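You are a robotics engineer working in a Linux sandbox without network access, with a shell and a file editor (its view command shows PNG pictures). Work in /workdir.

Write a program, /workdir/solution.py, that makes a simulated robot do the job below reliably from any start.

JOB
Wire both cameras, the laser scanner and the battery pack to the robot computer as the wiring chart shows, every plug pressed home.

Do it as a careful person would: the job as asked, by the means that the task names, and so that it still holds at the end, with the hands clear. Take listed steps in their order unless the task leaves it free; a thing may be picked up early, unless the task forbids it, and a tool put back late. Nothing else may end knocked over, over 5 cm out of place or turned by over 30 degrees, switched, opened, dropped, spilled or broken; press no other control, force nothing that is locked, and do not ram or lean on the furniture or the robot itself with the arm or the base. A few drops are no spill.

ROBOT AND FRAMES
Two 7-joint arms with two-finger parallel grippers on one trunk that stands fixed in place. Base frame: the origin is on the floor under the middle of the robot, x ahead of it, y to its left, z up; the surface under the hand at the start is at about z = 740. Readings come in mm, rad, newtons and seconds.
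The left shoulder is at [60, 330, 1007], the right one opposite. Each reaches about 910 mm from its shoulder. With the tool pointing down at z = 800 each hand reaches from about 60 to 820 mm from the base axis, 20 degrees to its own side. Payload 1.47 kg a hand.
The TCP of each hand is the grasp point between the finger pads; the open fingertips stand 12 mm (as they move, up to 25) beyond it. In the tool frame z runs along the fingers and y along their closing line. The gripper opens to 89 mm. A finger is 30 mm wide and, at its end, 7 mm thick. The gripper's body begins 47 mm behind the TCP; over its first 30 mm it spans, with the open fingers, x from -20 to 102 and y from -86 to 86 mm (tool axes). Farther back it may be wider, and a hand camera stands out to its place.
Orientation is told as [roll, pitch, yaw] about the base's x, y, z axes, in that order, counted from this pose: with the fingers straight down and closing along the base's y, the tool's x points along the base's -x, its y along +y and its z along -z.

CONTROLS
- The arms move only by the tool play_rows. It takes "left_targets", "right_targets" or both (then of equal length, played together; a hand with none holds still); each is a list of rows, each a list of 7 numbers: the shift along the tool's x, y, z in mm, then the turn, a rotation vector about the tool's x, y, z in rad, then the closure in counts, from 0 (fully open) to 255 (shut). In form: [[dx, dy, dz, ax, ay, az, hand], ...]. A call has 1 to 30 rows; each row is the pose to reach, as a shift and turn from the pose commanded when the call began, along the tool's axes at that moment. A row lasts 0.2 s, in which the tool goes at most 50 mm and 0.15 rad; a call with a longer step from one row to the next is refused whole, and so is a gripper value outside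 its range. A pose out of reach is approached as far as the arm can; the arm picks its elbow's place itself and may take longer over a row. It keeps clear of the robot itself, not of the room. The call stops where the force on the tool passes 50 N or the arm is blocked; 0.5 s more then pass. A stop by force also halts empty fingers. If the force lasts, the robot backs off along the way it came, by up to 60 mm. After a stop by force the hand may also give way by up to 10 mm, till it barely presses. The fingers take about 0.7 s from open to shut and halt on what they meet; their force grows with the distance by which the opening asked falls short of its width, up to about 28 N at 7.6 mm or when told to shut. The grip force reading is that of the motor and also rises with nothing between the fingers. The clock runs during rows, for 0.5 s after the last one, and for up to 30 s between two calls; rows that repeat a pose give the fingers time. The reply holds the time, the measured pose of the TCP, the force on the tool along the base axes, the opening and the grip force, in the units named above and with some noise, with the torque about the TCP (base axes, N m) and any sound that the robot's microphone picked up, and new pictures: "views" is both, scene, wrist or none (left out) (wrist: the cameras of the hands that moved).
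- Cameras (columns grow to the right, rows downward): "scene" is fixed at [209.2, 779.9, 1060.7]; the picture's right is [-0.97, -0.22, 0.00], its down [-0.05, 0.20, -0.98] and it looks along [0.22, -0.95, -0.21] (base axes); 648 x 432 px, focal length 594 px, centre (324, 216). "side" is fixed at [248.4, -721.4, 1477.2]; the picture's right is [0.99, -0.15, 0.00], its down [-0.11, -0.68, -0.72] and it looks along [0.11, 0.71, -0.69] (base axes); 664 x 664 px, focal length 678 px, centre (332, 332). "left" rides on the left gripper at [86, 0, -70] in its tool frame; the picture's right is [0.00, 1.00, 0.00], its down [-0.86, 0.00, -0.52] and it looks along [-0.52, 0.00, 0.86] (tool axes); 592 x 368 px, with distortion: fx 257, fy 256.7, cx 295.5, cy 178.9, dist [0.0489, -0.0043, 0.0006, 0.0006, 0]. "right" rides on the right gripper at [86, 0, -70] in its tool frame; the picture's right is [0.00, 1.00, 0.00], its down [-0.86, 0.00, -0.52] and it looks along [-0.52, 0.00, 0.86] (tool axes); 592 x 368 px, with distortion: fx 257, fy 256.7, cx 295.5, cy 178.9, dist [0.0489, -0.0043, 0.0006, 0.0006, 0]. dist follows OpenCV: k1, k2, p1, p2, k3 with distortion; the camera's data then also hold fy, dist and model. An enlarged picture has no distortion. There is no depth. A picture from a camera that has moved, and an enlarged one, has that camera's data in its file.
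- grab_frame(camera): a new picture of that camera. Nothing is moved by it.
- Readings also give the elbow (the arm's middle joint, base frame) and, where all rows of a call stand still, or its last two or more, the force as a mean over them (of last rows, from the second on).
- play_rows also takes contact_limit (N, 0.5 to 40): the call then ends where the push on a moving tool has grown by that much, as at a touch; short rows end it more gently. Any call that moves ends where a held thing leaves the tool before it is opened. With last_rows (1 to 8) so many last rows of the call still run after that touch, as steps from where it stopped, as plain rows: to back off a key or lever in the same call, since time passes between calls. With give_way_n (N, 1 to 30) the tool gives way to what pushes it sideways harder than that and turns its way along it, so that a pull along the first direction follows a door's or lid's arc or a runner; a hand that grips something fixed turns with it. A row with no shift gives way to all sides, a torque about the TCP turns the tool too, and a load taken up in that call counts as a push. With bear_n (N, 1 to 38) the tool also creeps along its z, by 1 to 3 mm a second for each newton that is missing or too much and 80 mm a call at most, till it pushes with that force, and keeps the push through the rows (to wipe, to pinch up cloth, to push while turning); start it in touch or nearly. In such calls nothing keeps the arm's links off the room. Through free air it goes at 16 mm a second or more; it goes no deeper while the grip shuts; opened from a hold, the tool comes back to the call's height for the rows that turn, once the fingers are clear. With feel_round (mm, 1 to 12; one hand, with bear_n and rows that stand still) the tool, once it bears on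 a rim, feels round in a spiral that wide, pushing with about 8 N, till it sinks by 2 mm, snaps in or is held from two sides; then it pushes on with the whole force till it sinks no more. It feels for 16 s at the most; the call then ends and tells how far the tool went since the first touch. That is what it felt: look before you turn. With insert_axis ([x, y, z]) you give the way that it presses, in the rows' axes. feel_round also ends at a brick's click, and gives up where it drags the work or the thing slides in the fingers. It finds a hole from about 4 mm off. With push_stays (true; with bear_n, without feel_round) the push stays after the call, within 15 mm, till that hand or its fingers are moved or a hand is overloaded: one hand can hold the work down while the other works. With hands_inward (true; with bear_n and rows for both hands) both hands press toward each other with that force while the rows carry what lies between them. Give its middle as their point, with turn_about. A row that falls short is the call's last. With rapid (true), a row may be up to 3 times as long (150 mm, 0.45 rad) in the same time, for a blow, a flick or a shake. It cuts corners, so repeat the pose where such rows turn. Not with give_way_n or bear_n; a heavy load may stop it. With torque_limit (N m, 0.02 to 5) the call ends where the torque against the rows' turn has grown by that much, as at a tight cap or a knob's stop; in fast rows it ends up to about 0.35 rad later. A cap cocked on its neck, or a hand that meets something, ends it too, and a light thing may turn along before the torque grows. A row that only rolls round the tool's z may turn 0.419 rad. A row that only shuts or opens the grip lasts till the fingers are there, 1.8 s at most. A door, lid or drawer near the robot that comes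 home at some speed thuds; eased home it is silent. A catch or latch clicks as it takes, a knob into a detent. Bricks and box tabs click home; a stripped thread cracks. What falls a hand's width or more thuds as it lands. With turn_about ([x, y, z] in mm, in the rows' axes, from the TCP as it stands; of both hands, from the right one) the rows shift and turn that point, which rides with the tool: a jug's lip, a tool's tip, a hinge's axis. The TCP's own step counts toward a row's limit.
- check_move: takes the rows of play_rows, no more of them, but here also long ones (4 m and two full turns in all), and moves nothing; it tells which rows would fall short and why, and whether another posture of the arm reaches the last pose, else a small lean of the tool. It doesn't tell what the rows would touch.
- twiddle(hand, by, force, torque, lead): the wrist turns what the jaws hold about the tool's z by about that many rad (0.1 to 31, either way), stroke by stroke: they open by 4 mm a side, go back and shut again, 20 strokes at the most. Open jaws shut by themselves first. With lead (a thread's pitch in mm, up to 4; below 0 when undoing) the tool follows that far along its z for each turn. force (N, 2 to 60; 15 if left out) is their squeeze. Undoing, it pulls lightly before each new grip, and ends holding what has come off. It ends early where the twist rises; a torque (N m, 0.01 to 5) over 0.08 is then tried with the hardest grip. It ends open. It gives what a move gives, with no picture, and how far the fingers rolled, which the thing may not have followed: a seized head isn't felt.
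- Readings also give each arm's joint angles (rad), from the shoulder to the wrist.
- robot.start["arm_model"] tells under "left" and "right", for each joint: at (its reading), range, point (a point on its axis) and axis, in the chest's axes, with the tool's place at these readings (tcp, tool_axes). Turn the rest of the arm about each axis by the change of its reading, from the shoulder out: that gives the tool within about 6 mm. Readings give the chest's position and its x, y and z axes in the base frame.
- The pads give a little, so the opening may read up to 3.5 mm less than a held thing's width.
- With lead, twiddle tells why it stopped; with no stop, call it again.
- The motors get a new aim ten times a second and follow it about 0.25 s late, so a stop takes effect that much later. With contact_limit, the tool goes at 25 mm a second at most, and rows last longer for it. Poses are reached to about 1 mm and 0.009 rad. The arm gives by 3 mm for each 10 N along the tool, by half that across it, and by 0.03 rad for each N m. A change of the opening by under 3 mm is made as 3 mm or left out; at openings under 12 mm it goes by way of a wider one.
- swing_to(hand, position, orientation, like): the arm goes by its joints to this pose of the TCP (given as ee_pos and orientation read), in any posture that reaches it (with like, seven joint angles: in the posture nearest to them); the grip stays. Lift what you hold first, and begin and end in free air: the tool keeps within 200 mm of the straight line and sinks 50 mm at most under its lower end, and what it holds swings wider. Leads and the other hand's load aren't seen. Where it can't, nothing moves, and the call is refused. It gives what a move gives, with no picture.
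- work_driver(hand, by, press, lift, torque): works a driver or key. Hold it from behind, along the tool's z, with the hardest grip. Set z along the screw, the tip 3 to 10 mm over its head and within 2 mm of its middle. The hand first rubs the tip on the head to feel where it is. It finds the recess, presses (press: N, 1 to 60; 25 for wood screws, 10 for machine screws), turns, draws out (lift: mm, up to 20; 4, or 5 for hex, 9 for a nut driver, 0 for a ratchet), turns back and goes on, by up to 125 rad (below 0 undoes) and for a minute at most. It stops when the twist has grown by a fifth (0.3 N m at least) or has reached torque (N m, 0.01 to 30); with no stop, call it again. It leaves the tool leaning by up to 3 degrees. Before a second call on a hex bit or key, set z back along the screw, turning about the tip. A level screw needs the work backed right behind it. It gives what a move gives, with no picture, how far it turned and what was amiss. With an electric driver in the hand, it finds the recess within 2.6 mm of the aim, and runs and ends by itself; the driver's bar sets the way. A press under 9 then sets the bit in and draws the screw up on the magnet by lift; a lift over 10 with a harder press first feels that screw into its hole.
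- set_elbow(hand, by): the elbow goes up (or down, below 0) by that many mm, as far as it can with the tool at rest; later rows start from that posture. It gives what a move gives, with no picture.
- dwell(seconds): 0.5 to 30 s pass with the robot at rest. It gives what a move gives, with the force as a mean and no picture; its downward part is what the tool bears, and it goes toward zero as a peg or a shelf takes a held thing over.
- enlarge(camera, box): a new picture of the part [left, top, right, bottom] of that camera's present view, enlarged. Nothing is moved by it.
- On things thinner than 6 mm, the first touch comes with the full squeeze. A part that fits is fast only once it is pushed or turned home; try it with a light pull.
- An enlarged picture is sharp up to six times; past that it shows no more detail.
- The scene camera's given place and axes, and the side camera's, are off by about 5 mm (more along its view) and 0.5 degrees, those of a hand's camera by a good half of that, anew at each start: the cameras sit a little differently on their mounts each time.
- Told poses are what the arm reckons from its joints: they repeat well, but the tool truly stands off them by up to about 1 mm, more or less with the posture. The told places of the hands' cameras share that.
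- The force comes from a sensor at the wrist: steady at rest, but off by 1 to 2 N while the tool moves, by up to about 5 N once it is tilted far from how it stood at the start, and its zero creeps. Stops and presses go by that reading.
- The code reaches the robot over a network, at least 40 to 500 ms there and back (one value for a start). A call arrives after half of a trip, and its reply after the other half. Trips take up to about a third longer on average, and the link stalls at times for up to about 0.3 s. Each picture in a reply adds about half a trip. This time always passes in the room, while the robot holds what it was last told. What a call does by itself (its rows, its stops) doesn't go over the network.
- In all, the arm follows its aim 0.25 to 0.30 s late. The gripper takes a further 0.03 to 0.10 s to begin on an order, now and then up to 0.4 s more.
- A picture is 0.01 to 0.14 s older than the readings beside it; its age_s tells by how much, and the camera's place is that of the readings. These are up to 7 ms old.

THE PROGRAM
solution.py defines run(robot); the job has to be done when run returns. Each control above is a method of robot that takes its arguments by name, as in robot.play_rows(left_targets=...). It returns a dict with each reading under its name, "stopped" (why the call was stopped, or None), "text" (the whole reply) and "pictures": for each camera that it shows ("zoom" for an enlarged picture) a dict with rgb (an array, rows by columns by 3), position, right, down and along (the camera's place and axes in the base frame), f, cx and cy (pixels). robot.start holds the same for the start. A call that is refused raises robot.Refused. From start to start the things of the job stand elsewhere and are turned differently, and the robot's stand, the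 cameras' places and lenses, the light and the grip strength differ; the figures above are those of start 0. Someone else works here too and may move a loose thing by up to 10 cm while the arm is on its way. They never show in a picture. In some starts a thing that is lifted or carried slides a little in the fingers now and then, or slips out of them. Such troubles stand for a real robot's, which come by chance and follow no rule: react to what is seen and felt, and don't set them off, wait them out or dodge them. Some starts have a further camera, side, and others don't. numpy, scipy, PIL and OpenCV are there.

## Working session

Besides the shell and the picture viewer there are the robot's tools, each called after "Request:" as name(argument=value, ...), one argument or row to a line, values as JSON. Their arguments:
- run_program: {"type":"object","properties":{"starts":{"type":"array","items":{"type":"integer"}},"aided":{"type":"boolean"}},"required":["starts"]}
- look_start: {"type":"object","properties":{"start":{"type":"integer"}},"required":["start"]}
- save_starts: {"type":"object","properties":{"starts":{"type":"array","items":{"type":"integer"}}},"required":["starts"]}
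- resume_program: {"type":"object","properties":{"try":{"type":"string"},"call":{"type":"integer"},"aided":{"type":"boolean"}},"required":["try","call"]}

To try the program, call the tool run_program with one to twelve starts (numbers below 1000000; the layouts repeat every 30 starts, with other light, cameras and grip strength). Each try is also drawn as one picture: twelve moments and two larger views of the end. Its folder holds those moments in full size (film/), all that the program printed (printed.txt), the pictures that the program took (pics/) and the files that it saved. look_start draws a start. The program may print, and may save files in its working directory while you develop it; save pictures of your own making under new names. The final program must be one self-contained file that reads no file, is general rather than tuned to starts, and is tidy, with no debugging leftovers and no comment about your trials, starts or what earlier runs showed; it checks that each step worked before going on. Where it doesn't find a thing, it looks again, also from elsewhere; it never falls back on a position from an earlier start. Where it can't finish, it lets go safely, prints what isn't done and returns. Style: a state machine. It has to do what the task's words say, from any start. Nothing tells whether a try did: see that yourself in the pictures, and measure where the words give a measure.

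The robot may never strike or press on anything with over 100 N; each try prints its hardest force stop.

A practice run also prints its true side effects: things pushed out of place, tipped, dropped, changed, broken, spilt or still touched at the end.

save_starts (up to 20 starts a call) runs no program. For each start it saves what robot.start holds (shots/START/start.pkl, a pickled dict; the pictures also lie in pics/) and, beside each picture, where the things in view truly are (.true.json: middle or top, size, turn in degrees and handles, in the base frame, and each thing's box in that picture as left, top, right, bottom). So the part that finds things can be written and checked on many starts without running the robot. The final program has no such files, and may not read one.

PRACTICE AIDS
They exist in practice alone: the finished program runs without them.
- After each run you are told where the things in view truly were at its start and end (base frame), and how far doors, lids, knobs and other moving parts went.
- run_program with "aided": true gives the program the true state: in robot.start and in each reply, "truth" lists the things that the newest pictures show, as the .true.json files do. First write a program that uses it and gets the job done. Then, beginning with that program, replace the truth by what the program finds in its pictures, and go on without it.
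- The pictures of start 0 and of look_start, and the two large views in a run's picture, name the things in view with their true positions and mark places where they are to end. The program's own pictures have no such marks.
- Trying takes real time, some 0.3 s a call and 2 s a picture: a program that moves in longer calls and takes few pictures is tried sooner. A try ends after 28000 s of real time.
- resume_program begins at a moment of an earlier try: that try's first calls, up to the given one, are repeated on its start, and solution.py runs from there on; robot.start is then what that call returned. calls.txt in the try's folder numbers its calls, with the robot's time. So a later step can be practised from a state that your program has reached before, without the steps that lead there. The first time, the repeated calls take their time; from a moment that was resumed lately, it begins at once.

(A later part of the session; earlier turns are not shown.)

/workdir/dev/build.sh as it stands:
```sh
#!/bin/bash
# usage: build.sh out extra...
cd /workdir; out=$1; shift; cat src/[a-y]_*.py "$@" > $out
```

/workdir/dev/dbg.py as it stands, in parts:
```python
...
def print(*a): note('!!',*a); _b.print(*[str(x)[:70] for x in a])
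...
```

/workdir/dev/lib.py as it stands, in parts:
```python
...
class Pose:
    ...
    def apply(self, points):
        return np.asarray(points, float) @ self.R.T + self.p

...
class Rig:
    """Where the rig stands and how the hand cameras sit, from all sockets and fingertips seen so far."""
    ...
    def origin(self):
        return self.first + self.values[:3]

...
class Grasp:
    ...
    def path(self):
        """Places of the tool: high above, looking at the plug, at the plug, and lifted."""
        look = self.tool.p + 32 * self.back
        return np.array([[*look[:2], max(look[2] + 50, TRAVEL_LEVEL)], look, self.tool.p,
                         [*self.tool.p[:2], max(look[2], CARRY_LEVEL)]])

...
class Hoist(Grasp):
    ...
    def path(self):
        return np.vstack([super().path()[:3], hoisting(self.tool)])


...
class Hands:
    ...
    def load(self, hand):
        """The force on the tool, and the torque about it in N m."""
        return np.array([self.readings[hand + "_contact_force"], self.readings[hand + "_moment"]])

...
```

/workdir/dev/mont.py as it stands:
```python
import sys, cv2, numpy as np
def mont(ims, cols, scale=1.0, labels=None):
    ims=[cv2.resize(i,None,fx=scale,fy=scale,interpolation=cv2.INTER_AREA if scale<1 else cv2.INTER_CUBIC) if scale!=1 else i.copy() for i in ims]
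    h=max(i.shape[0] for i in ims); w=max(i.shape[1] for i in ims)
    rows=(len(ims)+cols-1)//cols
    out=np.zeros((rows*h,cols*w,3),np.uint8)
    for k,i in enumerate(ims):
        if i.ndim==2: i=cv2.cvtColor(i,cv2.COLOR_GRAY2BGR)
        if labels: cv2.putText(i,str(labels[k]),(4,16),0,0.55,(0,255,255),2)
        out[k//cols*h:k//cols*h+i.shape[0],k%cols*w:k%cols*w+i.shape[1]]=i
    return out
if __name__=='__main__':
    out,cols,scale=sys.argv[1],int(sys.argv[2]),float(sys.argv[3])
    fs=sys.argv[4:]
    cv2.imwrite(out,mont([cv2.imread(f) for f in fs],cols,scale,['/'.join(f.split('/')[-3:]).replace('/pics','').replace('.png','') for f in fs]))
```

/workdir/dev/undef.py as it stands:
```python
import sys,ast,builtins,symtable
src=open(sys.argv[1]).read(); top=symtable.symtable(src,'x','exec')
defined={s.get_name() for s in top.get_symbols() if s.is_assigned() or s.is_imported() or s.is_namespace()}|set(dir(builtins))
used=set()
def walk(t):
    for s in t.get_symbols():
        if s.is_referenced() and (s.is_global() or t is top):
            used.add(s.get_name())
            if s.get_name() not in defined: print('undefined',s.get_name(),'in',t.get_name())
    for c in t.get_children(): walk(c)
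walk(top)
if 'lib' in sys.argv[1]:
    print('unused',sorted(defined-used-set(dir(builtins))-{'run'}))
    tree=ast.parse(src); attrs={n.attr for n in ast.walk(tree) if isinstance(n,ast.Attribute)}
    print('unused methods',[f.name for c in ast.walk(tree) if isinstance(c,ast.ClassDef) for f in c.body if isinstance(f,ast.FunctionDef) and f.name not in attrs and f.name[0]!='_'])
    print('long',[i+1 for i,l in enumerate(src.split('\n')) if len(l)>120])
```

```bash
cd /workdir && grep -v '^    #' runs/041_start121/log.txt | head -70 | cut -c1-200; cat src/e_rig.py
```

```text
 sockets 7 origin [477.4 121.8   0.1] [ 0.1 -0.   0.6] [0. 0. 0.]
 sockets 7 origin [477.1 121.7  -0. ] [ 0.1 -0.2  0.7] [ 0.2  0.2 -0.7]
 sockets 4 origin [473.4 124.2  -0.4] [0.  0.8 0.9] [ 1.1 -1.7  1. ]
 sockets 4 origin [474.6 122.8  -1.4] [0.1 0.7 1. ] [-0.5 -1.4  2.5]
UPPER [] of 4
  plug red p[ -77.7 -171.6  745.3] d[   3 -100   -1] roll2 [0.42, 0.22] true-est[ 0.1 -1.2  2.1] d011
  plug red p[-84.7 119.7 746.1] d[ -2 100   1] roll-2 [0.54, 0.67] true-est[ 0.  -1.5  1.3] d013
#45 TASK red 12 V right y-172 plan6.5 grasp0.9 (-1, 72) p[-3.2 -0.  26.2] lean-71.3 yaw-0.0 roll2.1 cpu3.6
 close p[ -77.3 -173.7  747.2] d[   2 -100    0] roll0 cost0.7 (-1, 80) p[-4.5 -0.  22.3] lean-80.0 yaw-0.0 roll0.0 [0.89] true-est[-0.3  0.9  0.2] d015
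 held p[-4.6 -0.1 23.5] lean-79.6 yaw-0.2 roll-3.0 area 44 gap 11.5 [0.92] true-est[-0.3  0.9  0.7] d016
 sockets 1 origin [474.7 122.8  -1.3] 12 V[ 2.1 -0.2  1. ]
 entry head0 away [-1.   0.1] cost0.0
 held p[-4.4 -0.1 23.5] lean-80.1 yaw-0.0 roll-1.6 area 43 gap 11.5 [0.88] true-est[-1.   0.3  0.4] d017
 press 1 release SNAP at [ 0.1 -0.2  2.3] 1.3@5 1.9@7 3.1@8 3.6@10 4.4@14 8.4@10 8.4@15 8.4@21 end [0.8 0.1] [1.7 2.1]
  plug red p[-76.9 126.3 754.6] d[-66  48 -58] roll-34 [0.93, 0.96] true-est[ 1.3 -1.1  1.7] d018
#86 TASK red BATT right y126 plan3.2 grasp0.1 (-1, 72) p[-4.6  0.  21.7] lean-72.0 yaw0.0 roll-24.5 cpu3.0
 close p[-76.4 126.1 754.7] d[-66  48 -58] roll-36 cost0.1 (-1, 72) p[-4.6  0.  21.7] lean-72.0 yaw0.0 roll-25.6 [0.96] true-est[ 0.8 -0.9  1.6] d020
 held p[-3.5 -0.1 23.1] lean-73.6 yaw-0.2 roll-3.0 area 57 gap 12.0 [0.79] true-est[ 0.5 -0.7  0. ] d021
 sockets 1 origin [474.7 122.7  -1.2] BATT[ 1.7 -1.2  0.8]
 entry head330 away [-0.8  0.5] cost0.1
 held p[-3.2 -0.1 22.9] lean-74.8 yaw-0.0 roll-2.7 area 60 gap 11.5 [0.74] true-est[-0.2 -0.3 -0.4] d022
 press 1 release SNAP at [ 0.1 -0.   2.9] 0.9@4 1.5@7 3.1@9 4.0@13 8.1@8 8.1@12 8.3@19 end [0.6 0.1] [0.6 0.9]
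UPPER [] of 3
  plug green p[-133.7  116.2  745.9] d[ -2 100   1] roll-0 [0.47, 0.75] true-est[ 0.1 -0.4  1.3] d023
  plug green p[-125.5 -214.9  745.2] d[   3 -100    0] roll-0 [0.48, 0.26] true-est[-0.2 -1.3  2. ] d025
#123 TASK green NET right y-215 plan5.8 grasp0.0 (-1, 72) p[-3.  -0.  26.1] lean-72.0 yaw-0.0 roll-0.0 cpu2.7
 close p[-125.6 -216.3  747.2] d[   2 -100    0] roll-0 cost0.0 (-1, 72) p[-3.5 -0.  24.5] lean-72.0 yaw-0.0 roll0.0 [0.75] true-est[-0.1  0.1  0. ] d027
 held p[-3.8 -0.  25.6] lean-70.8 yaw-0.1 roll0.1 area 63 gap 16.8 [0.98] true-est[-0.1  0.2  0.8] d028
 sockets 1 origin [474.7 122.7  -1.1] NET[ 1.5 -0.3  0.5]
 entry head0 away [-1. -0.] cost0.0
 held p[-3.7 -0.1 25.6] lean-71.3 yaw0.2 roll-0.3 area 63 gap 17.2 [0.95] true-est[-0.   0.1 -0.9] d029
 press 1 release SNAP at [-0.4 -0.2  3.3] 1.6@3 2.7@5 5.2@4 6.3@7 6.8@11 7.1@12 7.9@15 11.9@12 12.0@18 end [0.3 0.3] [1.4 2.2]
  plug green p[-133.3  133.9  745.1] d[-96  27   0] roll0 [0.88, 0.81] true-est[0. 0. 2.] d030
#166 TASK green LASER left y134 plan52.7 grasp21.8 (1, 45) p[-5.1 -0.  29.1] lean45.2 yaw-0.0 roll0.3 cpu1.3
  plug green p[-133.   132.5  747.7] d[-97  25   3] roll6 [0.49, 0.75] true-est[-0.2  1.5 -0.6] d032
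#183 TASK green LASER left y132 plan52.6 grasp21.8 (1, 45) p[-3.  -0.  27.1] lean46.5 yaw-0.0 roll6.3 cpu1.9
#183 TASK green None right y132 plan5.1 grasp0.0 () p[ 0.   0.  19.6] lean-90.0 yaw0.0 roll0.0 cpu2.7
#183 DONE search
#191 DONE fetch
#194 DONE lay_down
  plug green p[-171.8  -11.1  745.9] d[-78 -63   0] roll-1 [0.76, 0.78] true-est[ 0.3 -0.6  1.2] d034
#204 TASK green LASER right y-11 plan20.0 grasp1.2 (1, 55) p[-1.   0.  28.3] lean55.1 yaw0.0 roll-0.8 cpu1.4
 close p[-172.1  -12.4  747.1] d[-78 -63   0] roll-0 cost1.6 (1, 55) p[-0.6  0.  27.6] lean55.0 yaw0.0 roll-0.0 [0.87] true-est[0.6 0.7 0. ] d036
 held p[-0.4 -0.  28.5] lean55.3 yaw0.1 roll-0.4 area 37 gap 16.8 [0.66] true-est[0.1 0.  0.4] d037
 sockets 1 origin [474.6 122.5  -0.6] LASER[ 0.5 -0.4  1.5]
 entry head0 away [-1.  0.] cost0.0
 held p[-0.6 -0.  28.4] lean55.4 yaw-0.0 roll-1.3 area 37 gap 17.2 [0.45] true-est[-0.2 -0.1  0.8] d038
 press 1 release SNAP at [-0.1 -0.1  2.3] 2.0@2 3.4@4 6.3@4 6.8@7 6.8@9 7.6@12 8.0@13 8.5@16 12.6@15 12.7@18 end [-0.1 -0.1] [0.6 1.5]
UPPER [] of 2
  plug orange p[-179.4  170.9  745.4] d[  6 100   1] roll-0 [0.37, 0.61] true-est[-0.2  0.2  0.2] d039
  plug orange p[-202.3 -199.6  745.2] d[  -6 -100    2] roll1 [0.54, 0.29] true-est[-0.3 -1.4  0.4] d041
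#251 TASK orange CAM B right y-200 plan5.6 grasp0.1 (-1, 72) p[-3.2 -0.  25.4] lean-72.9 yaw-0.0 roll0.6 cpu2.6
 close p[-202.3 -200.9  745.6] d[  -6 -100    0] roll-0 cost0.6 (-1, 72) p[-3.2 -0.  25.5] lean-72.0 yaw-0.0 roll0.0 [0.91] true-est[-0.3 -0.1  0. ] d043
 held p[-3.1  0.  26.5] lean-71.5 yaw0.2 roll0.8 area 30 gap 17.2 [0.99] true-est[0.3 0.9 0.7] d044
 sockets 1 origin [474.7 122.4  -0.4] CAM B[1.1 0.  0.4]
 entry head0 away [-1. -0.] cost0.0
 held p[-3.1  0.  26.6] lean-72.2 yaw0.2 roll0.7 area 27 gap 17.2 [0.97] true-est[-0.6 -0.7  0.5] d045
 press 1 release SNAP at [ 0.1 -0.1  2.8] 1.3@3 2.2@6 2.5@8 3.7@10 4.4@12 4.9@15 8.9@13 8.9@16 8.9@20 end [0.1 0.3] [0.5 0.5]
  plug orange p[-183.5  196.2  744.7] d[-95  32   0] roll-1 [0.8, 0.83] true-est[ 0.3 -0.5  0.7] d046
#294 TASK orange LEFT left y196 plan50.9 grasp10.5 (1, 45) p[-4.6 -0.  28.6] lean45.1 yaw-0.0 roll-0.7 cpu1.8
  plug orange p[-183.7  195.7  744.9] d[-95  31   1] roll1 [0.53, 0.77] true-est[0.5 0.  0.6] d048
#311 TASK orange LEFT left y196 plan50.9 grasp10.5 (1, 45) p[-4.5 -0.  28.6] lean45.5 yaw-0.0 roll1.3 cpu1.7
#311 TASK orange None left y196 plan8.2 grasp0.0 () p[ 0.   0.  20.1] lean-90.0 yaw0.0 roll0.0 cpu2.3
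#311 DONE search
#320 DONE fetch
#326 DONE lay_down
  plug orange p[-205.9  -36.   744.7] d[-72 -69   0] roll-0 [0.46, 0.42] true-est[-0.2 -0.7  0.8] d050
#339 TASK orange LEFT right y-36 plan28.4 grasp4.0 (1, 55) p[-1.3  0.  28.7] lean55.1 yaw0.0 roll-0.1 cpu1.4
  plug orange p[-205.4  -36.4  746.4] d[-72 -70   1] roll0 [0.25, 0.18] true-est[-0.7 -0.3 -0.9] d052
#355 TASK orange LEFT left y-36 plan29.5 grasp2.9 (1, 45) p[-3.4  0.  27.5] lean45.6 yaw0.0 roll0.3 cpu1.4

# ---------------------------------------------------------------- the rig

BENCH = 740.0
WORK_MIDDLE = np.array([550.0, 0.0, 0.0])

# Half sizes (x, y) of the holes and how round their corners are.
HOLES = {"usb": (2.85, 6.6, 0.0), "net": (4.6, 6.35, 0.0), "barrel": (3.15, 3.15, 3.15)}
RIM = 0.8

# Each socket: its place from the middle of the computer's row of ports, its
# kind, and how light the top round it is (0 is the hole, 1 the rim).
SOCKETS = {
    "LEFT": ((14, 205, 788), "usb", 2.0),
    "LASER": ((-14, 128, 778), "net", 0.3),
    "CAM A": ((0, 54, 788), "usb", 0.1),
    "CAM B": ((0, 18, 788), "usb", 0.1),
    "NET": ((0, -18, 788), "net", 0.1),
    "12 V": ((0, -54, 788), "barrel", 0.1),
    "BATT": ((-10, -128, 782), "barrel", 0.4),
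    "RIGHT": ((14, -205, 788), "usb", 2.0),
}


def socket_scores(view, name, place, reach, step, gloss=0.0):
    """How much the picture looks like that socket at each level offset from a place.

    Seen at a slant, the hole may shine; gloss is how light it is then.
    """
    _, kind, top = SOCKETS[name]
    half_x, half_y, corner = HOLES[kind]
    xs, ys = (step * np.arange(-n, n + 1) for n in (int((half_x + 3) / step), int((half_y + 3) / step)))
    beyond = np.abs(level_grid(xs, ys, 0)[..., :2]) - [half_x - corner, half_y - corner]
    outside = np.linalg.norm(np.maximum(beyond, 0), axis=2) + np.minimum(beyond.max(2), 0) - corner
    rim, beyond_rim = (np.clip((outside - edge) / step + 0.5, 0, 1) for edge in (0, RIM))
    pattern = gloss + (1 - gloss) * rim + (top - 1) * beyond_rim
    to_mm = np.linalg.inv(view.project(place + np.eye(3)[:2]) - view.project(place))
    blur = np.minimum(np.hypot(1.1 * np.linalg.norm(to_mm, axis=0), 0.15), 3.0) / step
    pattern = cv2.GaussianBlur(pattern.astype(np.float32), (0, 0), sigmaX=blur[1], sigmaY=blur[0])

    n = int(reach / step)
    xs, ys = (step * np.arange(-n - len(v) // 2, n + len(v) // 2 + 1) for v in (xs, ys))
    pixels = view.project(level_grid(place[0] + xs, place[1] + ys, place[2]))
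    patch = sample(view.rgb.mean(2).astype(np.float32), pixels)
    patch += np.random.default_rng(0).normal(0, 0.7, patch.shape).astype(np.float32)
    scores = cv2.matchTemplate(patch, pattern, cv2.TM_CCOEFF_NORMED)
    unseen = cv2.matchTemplate(np.float32(~view.shows(pixels)), np.ones_like(pattern), cv2.TM_CCORR)
    return np.where(unseen < 0.5, scores, 0)


def peak(scores):
    """The best offset from the middle of a score map, in its steps, and the score."""
    i, j = np.unravel_index(scores.argmax(), scores.shape)
    at = np.array([i, j], float)
    if not (0 < i < scores.shape[0] - 1 and 0 < j < scores.shape[1] - 1):
        return at * 0, 0.0
    for axis, (a, b, c) in enumerate((scores[i - 1:i + 2, j], scores[i, j - 1:j + 2])):
        at[axis] += 0.5 * (a - c) / min(a - 2 * b + c, -1e-9)
    return at - (np.array(scores.shape) - 1) / 2, float(scores[i, j])


def spot_socket(view, name, place, reach):
    """The pixel of a socket that is expected near a place, or None."""
    if not view.shows(view.project(place), 5) or view.scale(place) < 0:
        return None
    step = float(np.clip(0.8 / view.scale(place), 0.15, 0.4))
    offset, score = peak(np.maximum(*(socket_scores(view, name, place, reach, step, gloss) for gloss in (0, 0.7))))
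    return view.project(place + [*(offset * step), 0]) if score > 0.72 else None


def spot_fingertip(view, tool, corner):
    """The pixel of a finger's outer corner, given in the tool's frame, against the bench; or None."""
    step, outward = 0.1, np.sign(corner[1])
    axes = np.array([[0, outward, 0], [0, 0, 1]])
    offsets = level_grid(*2 * [step * np.arange(-110, 111)], 0)[..., :2]
    rgb = sample(view.rgb.astype(np.float32), view.project(tool.apply(corner + offsets @ axes)))
    dark, bright = np.percentile(rgb.max(2), [3, 80])
    light = np.maximum(rgb.max(2), 3 * np.ptp(rgb, axis=2))
    patch = np.clip((light - dark) / (bright - dark + 1), 0.35, 0.7).astype(np.float32)
    patch += np.random.default_rng(0).normal(0, 0.01, patch.shape).astype(np.float32)
    pattern = np.clip(offsets[80:-80, 80:-80].max(2) / 0.3 + 0.5, 0, 1).astype(np.float32)
    offset, score = peak(cv2.matchTemplate(patch, pattern, cv2.TM_CCOEFF_NORMED))
    return view.project(tool.apply(corner + step * offset @ axes)) if score > 0.85 else None


def find_rig(views):
    """The rig's origin, from the pattern of all its sockets; None if that is not plain."""
    step, total = 0.7, 0
    for view in views:
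        scores = 0
        for name, (place, _, _) in SOCKETS.items():
            likeness = np.maximum(socket_scores(view, name, WORK_MIDDLE + place, 230, step), 0)
            scores += cv2.dilate(likeness ** 3, np.ones((5, 5)))
        total += cv2.dilate(scores, np.ones((21, 21)))
    offset, score = peak(cv2.GaussianBlur(total, (0, 0), 5))
    return WORK_MIDDLE + [*(offset * step), 0] if score > 4.5 else None


class Rig:
    """Where the rig stands and how the hand cameras sit, from all sockets and fingertips seen so far."""

    def __init__(self, origin):
        self.first = origin
        self.values = np.zeros(15)
        self.sightings = []

    @property
    def origin(self):
        return self.first + self.values[:3]

    def socket(self, name):
        return self.origin + SOCKETS[name][0]

    def mount_error(self, hand):
        values = self.values[3:].reshape(2, 6)[HANDS.index(hand)]
        return Pose(values[:3], turn(values[3:]))

    def learn_sockets(self, picture, hand, names, reach):
        """Take in those of the named sockets that the picture shows.

        Returns for each the place on its line of sight that is nearest to where it should be.
        """
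        told, view = View(picture), View(picture, self.mount_error(hand))
        pixels = {name: spot_socket(view, name, self.socket(name), reach) for name in names}
        pixels = {name: pixel for name, pixel in pixels.items() if pixel is not None}
        for name, pixel in pixels.items():
            doubt = np.hypot(0.25 / view.scale(self.socket(name)), 0.4)
            self.add(hand, told, pixel, self.first + SOCKETS[name][0], told.camera.R, doubt)
        self.adjust()
        view = View(picture, self.mount_error(hand))
        rays = {name: view.rays(pixel) for name, pixel in pixels.items()}
        return {name: view.camera.p + ray * ((self.socket(name) - view.camera.p) @ ray) for name, ray in rays.items()}

    def learn_fingers(self, picture, hand, tool, corners):
        """Take in the fingers' corners, given in the tool's frame; returns whether the picture shows them."""
        told, view = View(picture), View(picture, self.mount_error(hand))
        pixels = [spot_fingertip(view, tool, corner) for corner in corners]
        if any(pixel is None for pixel in pixels):
            return False
        for corner, pixel in zip(corners, pixels):
            self.add(hand, told, pixel, tool.apply(corner), np.zeros((3, 3)), 0.1)
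        self.adjust()
        return True

    def add(self, hand, told, pixel, place, moves_with_rig, doubt):
        ray = told.rays(pixel) @ told.camera.R
        self.sightings.append((HANDS.index(hand), told.camera.inverse().apply(place), moves_with_rig, ray, doubt))

    def adjust(self):
        if not self.sightings:
            return
        hands, places, axes, rays, doubts = (np.array(v) for v in zip(*self.sightings))
        spread = np.array([30, 30, 1.0] + 2 * [1.6, 1.6, 3.5, 0.004, 0.004, 0.004])

        def misses(values):
            mounts = values[3:].reshape(2, 6)[hands]
            seen = Rotation.from_rotvec(-mounts[:, 3:]).apply(places + values[:3] @ axes - mounts[:, :3])
            miss = np.cross(seen, rays) / doubts[:, None]
            miss /= (1 + axes.any((1, 2))[:, None] * (miss ** 2).sum(1, keepdims=True) / 6) ** 0.4
            return np.concatenate([miss.ravel(), values / spread])

        self.values = least_squares(misses, self.values, x_scale=spread, max_nfev=60).x
```

```bash
cd /workdir && ls runs/041_start126 | grep -i 'd13[5-9]\|d14\|d15'; python dev/mont.py /tmp/m1.png 3 0.6 runs/041_start126/d137* runs/041_start126/d138* runs/041_start126/d140* runs/041_start126/d141* runs/041_start126/d148* runs/041_start126/d151*
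```

```text
d135_stand.jpg
d136_stand.jpg
d137_close.jpg
d138_stand.jpg
d139_stand.jpg
d140_close.jpg
d141_stand.jpg
d142_stand.jpg
d143_close.jpg
d144_stand.jpg
d145_stand.jpg
d146_stand.jpg
d147_stand.jpg
d148_close.jpg
d149_stand.jpg
d150_stand.jpg
d151_stand.jpg
d152_stand.jpg
d153_stand.jpg
d154_stand.jpg
d155_fail_approach.jpg
d156_stand.jpg
d157_stand.jpg
d158_stand.jpg
d159_stand.jpg
```

View /tmp/m1.png

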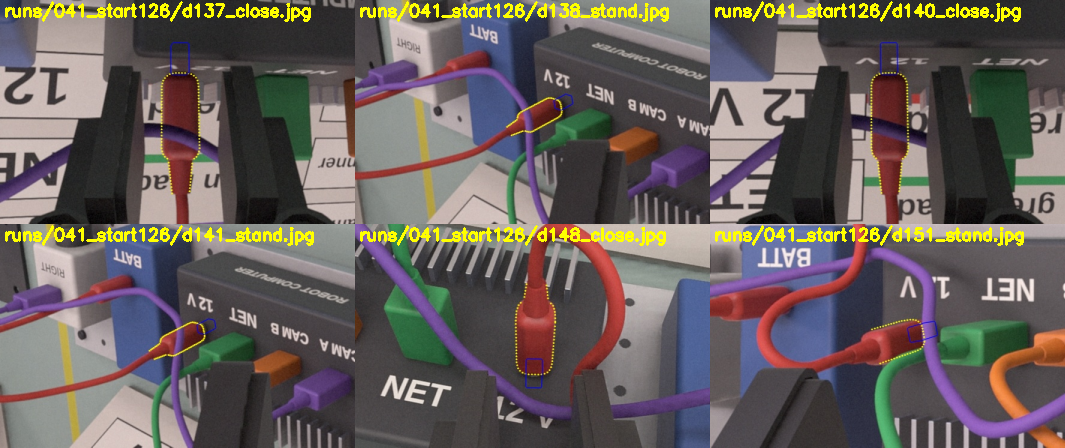

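```bash
cd /workdir && cat dev/dbg.py | head -120; grep -n "" runs/041_start121/calls.txt | sed -n 1,45p | cut -c1-150; ls runs/041_start121/pics | head -30
```

```text
# ---------------------------------------------------------------- DEV LOGGING
import builtins as _b, sys as _sys, os as _os
BUDGET=(170,500)
np.set_printoptions(precision=1,suppress=True,linewidth=220)
_log=open('log.txt','w')
def note(*a): _b.print(*a,file=_log,flush=True)
def print(*a): note('!!',*a); _b.print(*[str(x)[:70] for x in a])
def _P(P): return f"p{P.p} d{(P.R[:,0]*100).round().astype(int)} roll{np.degrees(np.arctan2(P.R[2,1],P.R[2,2])):.0f}"
def _H(P):
    d=P.R[:,0]; return f"p{P.p} lean{np.degrees(np.arctan2(d[0],d[2])):.1f} yaw{np.degrees(d[1]):.1f} roll{(np.degrees(np.arctan2(P.R[1,2],-P.R[1,1]))+90)%180-90:.1f}"
def _T(J,L,P):
    c=P.p+P.R[:,0]*(L.depth-10)/2; T=[np.array(t['centre'])-c for t in J.hands.readings.get('truth') or [] if t['name']==L.name+' plug']
    return 'true-est'+str(min(T,key=np.linalg.norm)) if T else ''
_n=[0]
def _draw(name,v,L,P):
    k=1.0; im=np.clip(255*(v.rgb[:,:,::-1]/255.)**.75,0,255).astype(np.uint8).copy()
    if P is not None and v.scale(P.p)>0:
        pts,_=outline(v,L,P)
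        for q in v.project(pts): cv2.circle(im,tuple(np.round(q*8).astype(int)),7,(0,255,255),-1,cv2.LINE_AA,3)
        cv2.polylines(im,[np.round(hull(v,P.apply(L.tip))[1]*8).astype(np.int32)],True,(255,0,0),1,cv2.LINE_AA,3)
    _n[0]+=1; cv2.imwrite(f'd{_n[0]:03d}_{name}.jpg',im); return f'd{_n[0]:03d}'
def _keep(name,**k):
    def pk(x):
        if isinstance(x,Pose): return ('pose',x.p,x.R)
        if isinstance(x,View): return ('view',cv2.imencode('.png',x.rgb)[1],x.camera.p,x.camera.R,x.f,x.centre,x.covers)
        if isinstance(x,Lead): return ('lead',x.name)
        if isinstance(x,list): return [pk(y) for y in x]
        return x
    _pickle.dump({a:pk(b) for a,b in k.items()},open(f'k{_n[0]:03d}_{name}.pkl','wb'))
_fits=[]
_fp=fit_plug
def fit_plug(views,lead,pose,*a,**k):
    r=_fp(views,lead,pose,*a,**k); _fits.append((views,r,pose)); return r
def _wrap(cls,name,after):
    if not hasattr(cls,name): return
    f=getattr(cls,name)
    @functools.wraps(f)
    def g(self,*a,**k):
        _fits.clear() if cls is Job else None; t=_time.process_time()
        try: r=f(self,*a,**k)
        except Hitch:
            if cls is Job and _fits and self.task:
                v,(P,sh),P0=_fits[-1]; note('  fail',_draw('fail_'+name,v[0],self.task.lead,P),[x[1][1].round(2).tolist() for x in _fits][:6],_T(self,self.task.lead,P0))
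                _keep('fail_'+name,views=v,lead=self.task.lead,before=P0,tool=self.hands.pose(self.task.hand),gap=self.hands.gap(self.task.hand),truth=self.hands.readings.get('truth')); _fits.clear()
            raise
        after(self,r,_time.process_time()-t,*a,**k); return r
    setattr(cls,name,g)
def _call(s,r,t,control,**k):
    s.ncall=getattr(s,'ncall',0)+1
    if control in('play_rows','swing_to'):
        h=k.get('hand') or ('left' if 'left_targets' in k else 'right'); x=r['text']
        extra=[l for l in x.split('\n') if not l.startswith(('left','right','clock','chest','stops so far','stopped')) and l.strip()]
        note(f"    #{s.ncall} {control[:5]} {h[0]} t{r['clock']:.0f} p{np.array(r[h+'_ee_pos'])} q{s.joints(h)} F{np.array(r[h+'_contact_force'])} M{np.array(r[h+'_moment'])*100} gap{r[h+'_finger_gap']}",(r['stopped'] or '')[:90],' | '.join(extra)[:200])
_wrap(Hands,'call',_call)
_fpl=find_plug
def find_plug(views,lead,near):
    P=_fpl(views,lead,near)
    if P is None: note('  noplug',lead.name,near,[_draw('none',v,lead,None) for v in views]); _keep('none',views=views,lead=lead,near=near)
    else: note('  plug',lead.name,_P(P.shifted(-_J[0].rig.origin)),_fp(views,lead,P,(1,))[1].round(2).tolist(),_T(_J[0],lead,P),[_draw('far',v,lead,P) for v in views][0]); _keep('far',views=views,lead=lead,near=near,pose=P)
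    return P
_lu=underpass; _lun={}
def underpass(view,lead,other,place):
    r=_lu(view,lead,other,place)
    if id(view) not in _lun: _lun[id(view)]=(view,_draw('meet',view,None,None)); _keep('meet',views=[view],place=place)
    if r: note('  under',lead.name,other.name,_lun[id(view)][1],r[0]-_J[0].rig.origin)
    return r
_wrap(Job,'underpasses',lambda s,r,t,l: len(l)>1 and note('UPPER',[a.name+'<'+b.name for a,b in r],'of',len(l)))
_wrap(Job,'plan_untwist',lambda s,r,t,u: note(f'#{s.hands.ncall} UNTWIST',r and (r.lead.name,r.hand,r.plug.p-s.rig.origin,round(r.cost(),1),[o.tool.p-s.rig.origin for o in r.plans[0].option.onward][:2])))
def _pt(s,r,t,*a):
    _pickle.dump(dict(origin=s.rig.origin,home=s.home,lead=s.lead.name,plugs=[(p.p,p.R,n) for p,n in s.plugs[s.lead]],q={h:s.hands.joints(h) for h in HANDS},front=np.uint8(2*(s.ground(s.views).heights[90:410,380:1000]-BENCH).clip(0,120))),open(f'p{s.hands.ncall:03d}_{s.lead.name}.pkl','wb'))
    p=r and r.plans[0]; lead=s.lead
    note(f'#{s.hands.ncall} TASK',lead.name,'NONE' if r is None else f"{r.socket} {'STANDING ' if r.standing else ''}{r.hand} y{r.plug.p[1]-s.rig.origin[1]:.0f} plan{p.cost:.1f} grasp{p.option.cost:.1f} {p.option.style} {_H(p.option.tool.inverse()*r.plug)}",f'cpu{t:.1f}')
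_wrap(Job,'plan_task',_pt); _wrap(Job,'plan_fetch',_pt); _wrap(Job,'plan_hoist',_pt)
def _ap(s,r,t):
    k=s.task; v,(P,sh),P0=_fits[-1]; note(' close',_P(k.plug.shifted(-s.rig.origin)),f'cost{k.grasp.cost:.1f}',k.grasp.style,_H(k.grasp.tool.inverse()*k.plug),sh.round(2).tolist(),_T(s,k.lead,k.plug),_draw('close',v[0],k.lead,k.plug))
    _keep('close',views=v,lead=k.lead,before=P0,pose=P,truth=s.hands.readings.get('truth'))
_wrap(Job,'approach',_ap)
def _mh(s,r,t):
    k=s.task; T=s.hands.pose(k.hand); P=T*k.held; v=_fits[0][0][0]; note(' held',_H(k.held),'area',pad_touch(k.lead,k.held)[0],'gap',s.hands.gap(k.hand),_fp([v],k.lead,P,(1,))[1].round(2).tolist(),_T(s,k.lead,P),_draw('held',v,k.lead,P))
    _keep('held',views=[v],lead=k.lead,before=_fits[0][2],pose=P,tool=T,gap=s.hands.gap(k.hand),truth=s.hands.readings.get('truth'))
_wrap(Job,'measure_hold',_mh)
def _ss(s,r,t,*a): note(' sockets',len(r),'origin',s.rig.origin,*([n+str(p-s.rig.socket(n)) for n,p in r.items()] if len(a[1])==1 else [s.rig.mount_error(h).p for h in HANDS]))
_wrap(Job,'sight_sockets',_ss)
_fs=find_standing
def find_standing(views,lead,socket):
    P=_fs(views,lead,socket); S=seated(lead,socket); Q=P or S
    note('  standing',lead.name,None if P is None else P.p-S.p,_fp(views,lead,Q,(1,))[1].round(2).tolist(),_T(_J[0],lead,S),[_draw('stand',v,lead,Q) for v in views][0]); return P
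def _F(s): return s.hands.load(s.task.hand)[0]
def _tip(s):
    k=s.task; a=k.entry.away(); return ((s.hands.pose(k.hand)*k.held).apply(k.lead.nose)-k.hole)@np.array([a,np.cross(EZ,a),EZ]).T
_steps=[]
def _pr(s,r,t): _steps.clear(); _steps.append(('at',_tip(s),_F(s)))
_wrap(Job,'probe',_pr)
def _sl(h,r,t,*a,**k):
    s=_J[0]
    if k.get('stride')==2 and s.task.held and s.task.entry: _steps.append(('',_tip(s),_F(s)))
_wrap(Hands,'slide',_sl)
def _ps(s,r,t):
    k=s.task; a=k.entry.away(); M=np.array([a,np.cross(EZ,a),EZ]).T; f0=_steps[0][2] if _steps[0][0] else 0*_steps[0][2]
    note(' press',k.pecks,r.__name__,'SNAP' if 'snap' in s.hands.sounds else '','at',_steps[0][1],' '.join('%.1f@%.0f'%(-p[2],(f-f0)[2]) for _,p,f in _steps[1:]),'end',_steps[-1][1][:2],((_steps[-1][2]-f0)@M)[:2]); _steps.clear()
_wrap(Job,'press',_ps); _wrap(Job,'push_home',lambda s,r,t:(note(' PUSH_HOME',s.task.socket in s.home),_ps(s,r,t)))
def _sw(h,r,t,hand,q):
    if not r: note(' REFUSED',hand,np.round(h.joints(hand),2).tolist(),np.round(q,2).tolist())
_wrap(Hands,'swing',_sw)
def _cr(s,r,t): k=s.task; note(' entry head%.0f'%np.degrees(k.entry.heading),'away',k.entry.away()[:2],'cost%.1f'%k.entry.cost)
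_wrap(Job,'carry',_cr)
_wrap(Job,'seat_misses',lambda s,r,t,n: note(f'#{s.hands.ncall} MISSES',len(r),' '.join('%s=%.1f'%kv for kv in sorted(r.items()))))
def _in(s,r,t): note('INSPECT home',sorted(s.home))
_wrap(Job,'inspect',_in)
_wrap(Job,'calibrate',lambda s,r,t:_pickle.dump(s.rig.__dict__,open('rig.pkl','wb')))
for _nm in ('search','fetch','hoist','lay_down'): _wrap(Job,_nm,lambda s,r,t,n=_nm: note(f'#{s.hands.ncall} DONE',n))
def _rw(s,r,t,hand,*a,**k): note('    # off',s.pose(hand).p-s.aims[hand].p)
_wrap(Hands,'rows',_rw); _wrap(Hands,'enlarge',_rw)
BUDGET=(1400,3600)
_J=[]
def main(robot):
    _J.append(Job(robot))
    try: _J[0].run()
    except Exception:
1:1 2.5 s play_rows
2:2 4.2 s swing_to
3:3 5.4 s play_rows
4:4 6.8 s swing_to
5:5 8.2 s swing_to
6:6 8.2 s enlarge
7:7 9.4 s dwell
8:8 9.5 s enlarge
9:9 11.5 s swing_to
10:10 13.2 s swing_to
11:11 14.8 s swing_to
12:12 16.3 s swing_to
13:13 17.4 s dwell
14:14 17.5 s enlarge
15:15 17.6 s enlarge
16:16 19.4 s swing_to
17:17 21.1 s swing_to
18:18 22.6 s swing_to
19:19 24.1 s swing_to
20:20 25.9 s swing_to
21:21 27.5 s swing_to
22:22 29.1 s swing_to
23:23 30.2 s dwell
24:24 30.3 s enlarge
25:25 30.4 s enlarge
26:26 32.2 s swing_to
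27:27 33.9 s swing_to
28:28 35.5 s swing_to
29:29 35.6 s enlarge
30:30 36.7 s dwell
31:31 36.8 s enlarge
32:32 36.9 s enlarge
33:33 37.0 s enlarge
34:34 37.3 s enlarge
35:35 37.4 s enlarge
36:36 37.7 s enlarge
37:37 37.8 s enlarge
38:38 38.1 s enlarge
39:39 38.2 s enlarge
40:40 38.5 s enlarge
41:41 38.6 s enlarge
42:42 39.0 s enlarge
43:43 39.1 s enlarge
44:44 39.3 s enlarge
45:45 39.4 s enlarge
000_left.json
000_left.png
000_right.json
000_right.png
000_scene.json
000_scene.png
000_side.json
000_side.png
007_zoom.json
007_zoom.png
009_zoom.json
009_zoom.png
017_zoom.json
017_zoom.png
018_zoom.json
018_zoom.png
029_zoom.json
029_zoom.png
030_zoom.json
030_zoom.png
035_zoom.json
035_zoom.png
037_zoom.json
037_zoom.png
038_zoom.json
038_zoom.png
039_zoom.json
039_zoom.png
040_zoom.json
040_zoom.png
```

```bash
cd /workdir && cat > /tmp/rc.py <<'E'
import sys,pickle,glob; sys.path.insert(0,'dev')
from lib import *
np.set_printoptions(precision=2,suppress=True,linewidth=200)
def res(f,verbose=False):
    d=pickle.load(open(f,'rb')); r=Rig(d['first']); r.__dict__.update(d)
    hands, places, axes, rays, doubts = (np.array(v) for v in zip(*r.sightings))
    values=r.values; mounts = values[3:].reshape(2, 6)[hands]
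    seen = Rotation.from_rotvec(-mounts[:, 3:]).apply(places + values[:3] @ axes - mounts[:, :3])
    miss = np.linalg.norm(np.cross(seen, rays),axis=1)
    fing=~axes.any((1,2))
    if verbose:
        for h,m,dd,fi,s in zip(hands,miss,doubts,fing,seen): print(h,'finger' if fi else 'socket','%.2f'%m,'doubt %.2f'%dd,'dist %.0f'%np.linalg.norm(s))
    print(f.split('/')[1],'n',len(miss),'rms sock %.2f max %.2f'%(np.sqrt((miss[~fing]**2).mean()),miss[~fing].max()),'fing',miss[fing],'z %.1f'%r.origin[2],values[3:6],values[6:9]*1000,values[9:12],values[12:15]*1000)
res('runs/041_start121/rig.pkl',True)
for f in sorted(glob.glob('runs/04*/rig.pkl')+glob.glob('runs/03[5-8]*/rig.pkl')): res(f)
E
python /tmp/rc.py
```

```text
0 socket 0.38 doubt 0.42 dist 461
0 socket 0.23 doubt 0.43 dist 498
0 socket 0.14 doubt 0.43 dist 520
0 socket 0.11 doubt 0.43 dist 542
0 socket 0.03 doubt 0.43 dist 567
0 socket 0.19 doubt 0.44 dist 620
0 socket 0.62 doubt 0.44 dist 685
1 socket 0.35 doubt 0.44 dist 686
1 socket 0.15 doubt 0.44 dist 622
1 socket 0.06 doubt 0.43 dist 568
1 socket 0.07 doubt 0.43 dist 544
1 socket 0.09 doubt 0.43 dist 521
1 socket 0.16 doubt 0.43 dist 499
1 socket 0.38 doubt 0.42 dist 460
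0 finger 0.07 doubt 0.10 dist 117
0 finger 0.05 doubt 0.10 dist 117
0 socket 2.00 doubt 0.40 dist 186
0 socket 2.00 doubt 0.40 dist 185
0 socket 1.99 doubt 0.40 dist 191
0 socket 1.97 doubt 0.41 dist 203
1 finger 0.02 doubt 0.10 dist 117
1 finger 0.05 doubt 0.10 dist 117
1 socket 0.11 doubt 0.40 dist 185
1 socket 0.11 doubt 0.40 dist 191
1 socket 0.21 doubt 0.40 dist 203
1 socket 0.33 doubt 0.41 dist 220
041_start121 n 26 rms sock 0.88 max 2.00 fing [0.07 0.05 0.02 0.05] z -1.4 [0.07 0.72 1.  ] [ 9.08  3.23 -0.14] [-0.49 -1.4   2.55] [ 2.25  3.22 -2.18]
035_start125 n 26 rms sock 0.09 max 0.25 fing [0.04 0.03 0.01 0.02] z 0.2 [ 1.23 -1.19 -0.93] [ 2.82  2.81 -0.05] [ 2.45 -1.69  4.85] [-0.52 -4.23  1.18]
035_start155 n 26 rms sock 0.82 max 2.16 fing [0.04 0.07 0.06 0.08] z -1.2 [-2.61  4.58 -2.23] [ 1.68 -1.25  4.77] [-0.26  0.09  7.6 ] [ 0.72 -0.48  0.11]
035_start185 n 26 rms sock 0.25 max 0.54 fing [0.05 0.03 0.1  0.12] z -0.3 [-1.34 -0.59  6.96] [ 0.22 -3.31 -3.7 ] [-1.46 -0.05  2.02] [ 1.22 -2.76 -0.82]
036_start100 n 25 rms sock 0.37 max 0.83 fing [0.12 0.1  0.07 0.04] z 0.8 [-0.72 -0.63  3.09] [ 5.39  9.31 -1.97] [-3.76  0.38  6.39] [ 0.41 -0.07 -2.64]
036_start101 n 26 rms sock 0.32 max 0.73 fing [0.06 0.08 0.07 0.14] z -0.2 [0.11 0.52 2.47] [-4.72  3.89 -2.49] [ 4.19 -0.96 -2.83] [-4.53 -2.36  0.3 ]
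036_start102 n 26 rms sock 0.34 max 0.77 fing [0.21 0.18 0.06 0.05] z -0.2 [ 0.16  1.39 -1.72] [-2.86 -4.04 -0.75] [0.05 0.51 3.29] [-4.03 -5.21 -1.11]
036_start103 n 26 rms sock 0.14 max 0.26 fing [0.04 0.05 0.02 0.01] z -0.3 [ 0.46  1.44 -0.18] [-0.69 -3.06  2.97] [ 0.04 -0.07  2.32] [-0.76  0.6   2.83]
036_start104 n 26 rms sock 0.31 max 0.72 fing [0.09 0.1  0.07 0.05] z 0.3 [0.73 2.34 0.56] [ 5.38 -0.1  -1.9 ] [2.3  0.44 6.16] [ 2.04 -1.98 -2.59]
036_start105 n 26 rms sock 0.25 max 0.53 fing [0.1  0.11 0.05 0.12] z 0.1 [-2.57  2.01 -5.68] [-2.04 -1.56 -1.27] [0.58 1.63 1.25] [-0.09 -3.18 -1.51]
036_start106 n 26 rms sock 0.59 max 1.40 fing [0.13 0.1  0.05 0.05] z -0.4 [-0.64  1.6   2.36] [ 6.07  3.21 -5.03] [-2.33  3.47 -2.93] [ 2.11 -2.8   1.89]
036_start107 n 25 rms sock 0.37 max 0.84 fing [0.11 0.12 0.1  0.08] z 0.1 [-0.38 -1.59  3.15] [ 0.39 -3.41 -1.47] [ 0.81 -0.93 -5.17] [-0.93 -4.89 -1.9 ]
036_start108 n 26 rms sock 0.16 max 0.34 fing [0.06 0.05 0.07 0.04] z 0.1 [-1.06 -4.02  4.18] [ 2.59 -0.82  3.82] [ 1.82 -0.18 -2.87] [-3.91 -4.23  1.82]
036_start109 n 26 rms sock 0.36 max 0.89 fing [0.06 0.06 0.12 0.11] z -0.1 [-2.85 -0.54 -5.1 ] [ 4.98  1.71 -0.32] [-2.36 -1.56  0.16] [-4.51 -2.96 -1.38]
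036_start110 n 26 rms sock 0.34 max 0.83 fing [0.11 0.1  0.08 0.13] z 0.6 [-1.22  0.53  0.42] [-5.59  0.28 -2.59] [-2.28 -1.5  -2.09] [1.26 2.55 0.47]
036_start111 n 26 rms sock 0.27 max 0.57 fing [0.01 0.06 0.08 0.1 ] z -0.7 [-0.2  -2.61 -2.34] [2.04 3.35 8.93] [-0.27  1.43  3.57] [ 3.5  -2.3  -0.64]
037_start112 n 26 rms sock 0.26 max 0.59 fing [0.06 0.01 0.07 0.04] z 1.4 [2.32 2.6  3.18] [ 0.05 -2.   -1.2 ] [-0.26 -1.47 -3.68] [3.2  1.83 0.83]
037_start113 n 26 rms sock 0.10 max 0.23 fing [0.04 0.03 0.01 0.04] z -0.2 [-0.39  1.26  3.97] [5.1  1.44 2.68] [ 1.5  -0.3   9.26] [ 2.54 -0.93 -2.15]
037_start114 n 26 rms sock 0.35 max 0.57 fing [0.06 0.08 0.11 0.13] z -0.3 [-1.19  0.01 -1.32] [ 0.21  2.93 -0.6 ] [-0.31 -4.6   2.66] [-2.72 -0.53  2.21]
037_start115 n 26 rms sock 0.16 max 0.29 fing [0.01 0.04 0.05 0.04] z 0.1 [ 2.12 -2.22  3.86] [4.3  4.91 2.62] [0.98 1.43 1.52] [-6.34  1.36  4.61]
037_start116 n 26 rms sock 0.32 max 0.62 fing [0.12 0.11 0.09 0.09] z -0.3 [-0.91 -1.33  0.81] [-2.83  1.34 -4.02] [-2.15  2.43 -3.83] [ 2.29  2.72 -2.29]
037_start117 n 26 rms sock 0.43 max 1.19 fing [0.03 0.07 0.11 0.09] z 0.3 [-0.51 -1.13  7.26] [0.92 1.27 0.87] [-1.92 -3.56  3.33] [ 2.07  1.82 -0.18]
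037_start118 n 26 rms sock 0.26 max 0.52 fing [0.05 0.07 0.12 0.11] z -0.4 [-0.79  0.26 -0.4 ] [-3.43 -1.21 -0.11] [ 0.69  0.42 -0.35] [-0.04 -0.15  0.88]
037_start119 n 26 rms sock 0.30 max 0.58 fing [0.13 0.1  0.13 0.11] z -0.4 [ 0.74  5.15 -1.03] [-5.59  2.71 -5.89] [-3.31  0.33 -0.19] [ 2.42 -3.96 -2.66]
037_start120 n 26 rms sock 0.18 max 0.40 fing [0.05 0.01 0.03 0.  ] z -0.6 [-1.41 -1.54 -4.92] [-4.04  1.52  0.  ] [ 0.45  0.7  -5.56] [1.95 0.04 1.95]
037_start121 n 26 rms sock 0.75 max 1.75 fing [0.08 0.04 0.01 0.05] z -1.6 [0.09 0.62 0.97] [ 8.3   3.11 -0.73] [-0.64 -1.36  2.59] [ 2.57  4.46 -2.21]
037_start122 n 26 rms sock 0.12 max 0.25 fing [0.06 0.04 0.07 0.05] z 0.0 [-0.36 -1.56 -2.69] [2.8  0.11 3.64] [-2.16 -1.27 -2.68] [-0.77  0.22 -1.48]
037_start123 n 26 rms sock 0.66 max 1.81 fing [0.1  0.08 0.02 0.1 ] z -0.1 [ 0.09 -0.73 -7.18] [ 5.52 -6.73  2.19] [ 1.84 -0.11 -2.32] [  3.06 -10.23  -7.56]
038_start124 n 26 rms sock 0.63 max 1.48 fing [0.05 0.07 0.11 0.1 ] z 0.1 [1.7  0.18 0.86] [-7.01 -3.78  2.06] [ 0.3  -1.25 -1.04] [-4.42  6.27  5.87]
038_start126 n 26 rms sock 0.20 max 0.39 fing [0.06 0.06 0.06 0.07] z -0.0 [-1.3  -0.32 -0.11] [2.52 5.48 1.04] [-0.58 -0.89  4.12] [-2.01  2.03  4.3 ]
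038_start127 n 26 rms sock 0.39 max 0.80 fing [0.04 0.05 0.07 0.07] z -0.3 [-0.69 -2.53 -1.95] [ 2.63  3.8  -4.58] [4.71 2.05 7.16] [4.76 5.51 0.89]
038_start128 n 26 rms sock 0.33 max 1.02 fing [0.07 0.05 0.04 0.03] z -0.3 [-1.13  0.22  2.02] [ 1.87  1.41 -1.06] [-3.78  2.73  7.64] [1.57 0.07 1.89]
038_start129 n 26 rms sock 0.32 max 0.60 fing [0.01 0.03 0.11 0.11] z -1.4 [ 1.68 -0.98  2.05] [ 3.57  4.74 -2.72] [-2.02  2.99  6.56] [-0.27  3.53  1.69]
038_start130 n 25 rms sock 0.48 max 1.18 fing [0.07 0.1  0.05 0.07] z 1.5 [ 3.1   0.25 -3.56] [ 1.86 -1.45 -3.18] [-2.17  1.41  8.36] [1.42 1.37 1.99]
038_start131 n 26 rms sock 1.08 max 2.51 fing [0.18 0.15 0.03 0.02] z -1.3 [-2.21 -4.48  0.4 ] [ 3.58 -1.54  1.99] [-2.    0.99  9.33] [-1.39 -3.24  4.4 ]
038_start132 n 26 rms sock 0.20 max 0.45 fing [0.02 0.02 0.05 0.08] z -0.8 [-1.47 -1.41  4.17] [4.4  3.37 0.73] [ 0.12 -3.33 -2.38] [5.73 0.48 0.77]
038_start133 n 26 rms sock 0.20 max 0.44 fing [0.08 0.07 0.04 0.02] z 0.1 [-2.24  1.07  1.82] [ 1.34  2.07 -1.06] [-0.37 -1.61  1.54] [ 4.51 -3.56 -1.36]
038_start134 n 26 rms sock 0.25 max 0.59 fing [0.05 0.05 0.04 0.04] z -0.4 [0.43 1.3  5.22] [ 2.4  -3.66  5.54] [-3.05  0.07  1.31] [1.86 1.02 7.23]
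038_start135 n 26 rms sock 0.33 max 0.68 fing [0.07 0.05 0.11 0.13] z 0.0 [1.34 3.48 0.69] [ 0.94 -0.2  -4.01] [-1.68  0.85  0.68] [ 0.45 -5.5   2.11]
038_start136 n 26 rms sock 0.16 max 0.39 fing [0.02 0.03 0.05 0.08] z -0.4 [ 0.03  0.43 -3.55] [2.87 2.34 1.81] [ 3.01 -0.08  3.88] [-0.36  2.87  4.07]
040_start102 n 26 rms sock 0.31 max 0.75 fing [0.09 0.08 0.08 0.13] z -0.9 [ 0.04  1.53 -1.09] [-1.19 -3.8  -2.04] [0.28 0.59 3.38] [-3.21 -7.36 -0.29]
040_start116 n 26 rms sock 0.29 max 0.55 fing [0.12 0.1  0.09 0.1 ] z -0.4 [-0.92 -1.32  0.84] [-2.94  1.64 -4.52] [-2.32  2.39 -3.91] [ 1.76  3.91 -1.92]
040_start123 n 26 rms sock 0.86 max 2.30 fing [0.09 0.08 0.03 0.09] z -0.0 [-0.01 -0.89 -7.24] [ 4.51 -5.87  2.22] [ 1.83  0.02 -2.4 ] [ 4.05 -9.91 -6.95]
040_start127 n 26 rms sock 0.37 max 0.73 fing [0.08 0.08 0.05 0.04] z -0.7 [-0.72 -2.63 -2.08] [ 2.05  4.13 -4.73] [4.73 2.18 7.29] [5.75 5.45 0.71]
040_start129 n 26 rms sock 0.33 max 0.75 fing [0.05 0.02 0.08 0.09] z -1.6 [ 1.58 -1.1   1.96] [ 2.63  5.89 -2.21] [-2.12  3.04  6.66] [-0.07  4.13  1.39]
040_start132 n 26 rms sock 0.25 max 0.51 fing [0.04 0.04 0.1  0.11] z -0.4 [-1.47 -1.32  4.22] [4.99 3.43 0.25] [ 0.08 -3.48 -2.49] [4.68 1.07 2.39]
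040_start135 n 26 rms sock 0.26 max 0.51 fing [0.06 0.04 0.1  0.13] z 0.1 [1.25 3.47 0.61] [ 0.69  0.28 -4.86] [-1.72  0.92  0.59] [ 0.86 -5.37  2.37]
040_start138 n 26 rms sock 0.13 max 0.26 fing [0.06 0.07 0.07 0.06] z 0.4 [1.9  2.86 3.59] [0.28 3.71 1.91] [3.71 2.58 0.07] [10.59 -5.51  2.53]
040_start141 n 26 rms sock 0.24 max 0.58 fing [0.05 0.04 0.04 0.08] z -0.6 [ 4.25 -0.35  4.42] [-0.33 -0.96 -1.65] [ 2.75  2.86 10.41] [ 6.02 -1.73  2.13]
040_start148 n 26 rms sock 0.22 max 0.42 fing [0.1  0.08 0.07 0.08] z -0.1 [-1.62 -1.14 -0.92] [ 1.27 -2.23  0.11] [ 0.06  1.28 -3.72] [-0.71  6.05  3.53]
041_start121 n 26 rms sock 0.88 max 2.00 fing [0.07 0.05 0.02 0.05] z -1.4 [0.07 0.72 1.  ] [ 9.08  3.23 -0.14] [-0.49 -1.4   2.55] [ 2.25  3.22 -2.18]
041_start126 n 26 rms sock 0.19 max 0.36 fing [0.08 0.06 0.04 0.05] z 0.0 [-1.11 -0.4  -0.14] [1.89 4.18 1.56] [-0.54 -0.84  4.3 ] [-1.68  1.76  3.56]
041_start133 n 26 rms sock 0.15 max 0.29 fing [0.08 0.05 0.03 0.01] z -0.3 [-2.22  1.08  1.9 ] [ 1.4   2.1  -0.54] [-0.57 -1.68  1.49] [ 3.94 -1.83 -2.  ]
041_start138 n 26 rms sock 0.27 max 0.52 fing [0.13 0.12 0.14 0.15] z 0.2 [1.88 2.89 3.53] [0.3  3.63 1.63] [3.92 2.87 0.08] [11.7  -6.47  4.19]
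041_start148 n 26 rms sock 0.21 max 0.35 fing [0.1  0.08 0.07 0.08] z -0.1 [-1.59 -1.14 -0.89] [ 1.2  -2.51  0.04] [ 0.05  1.27 -3.7 ] [-0.84  6.12  3.13]
```

```bash
cd /workdir && rm -rf dev/src_042 && cp -r src dev/src_042 && ./dev/build.sh solution.py && python dev/undef.py solution.py && wc -l solution.py && grep -n "truth\|open(\|pickle\|imwrite" solution.py; python -c "import solution; print('ok')"
```

```text
2086 solution.py
ok
```

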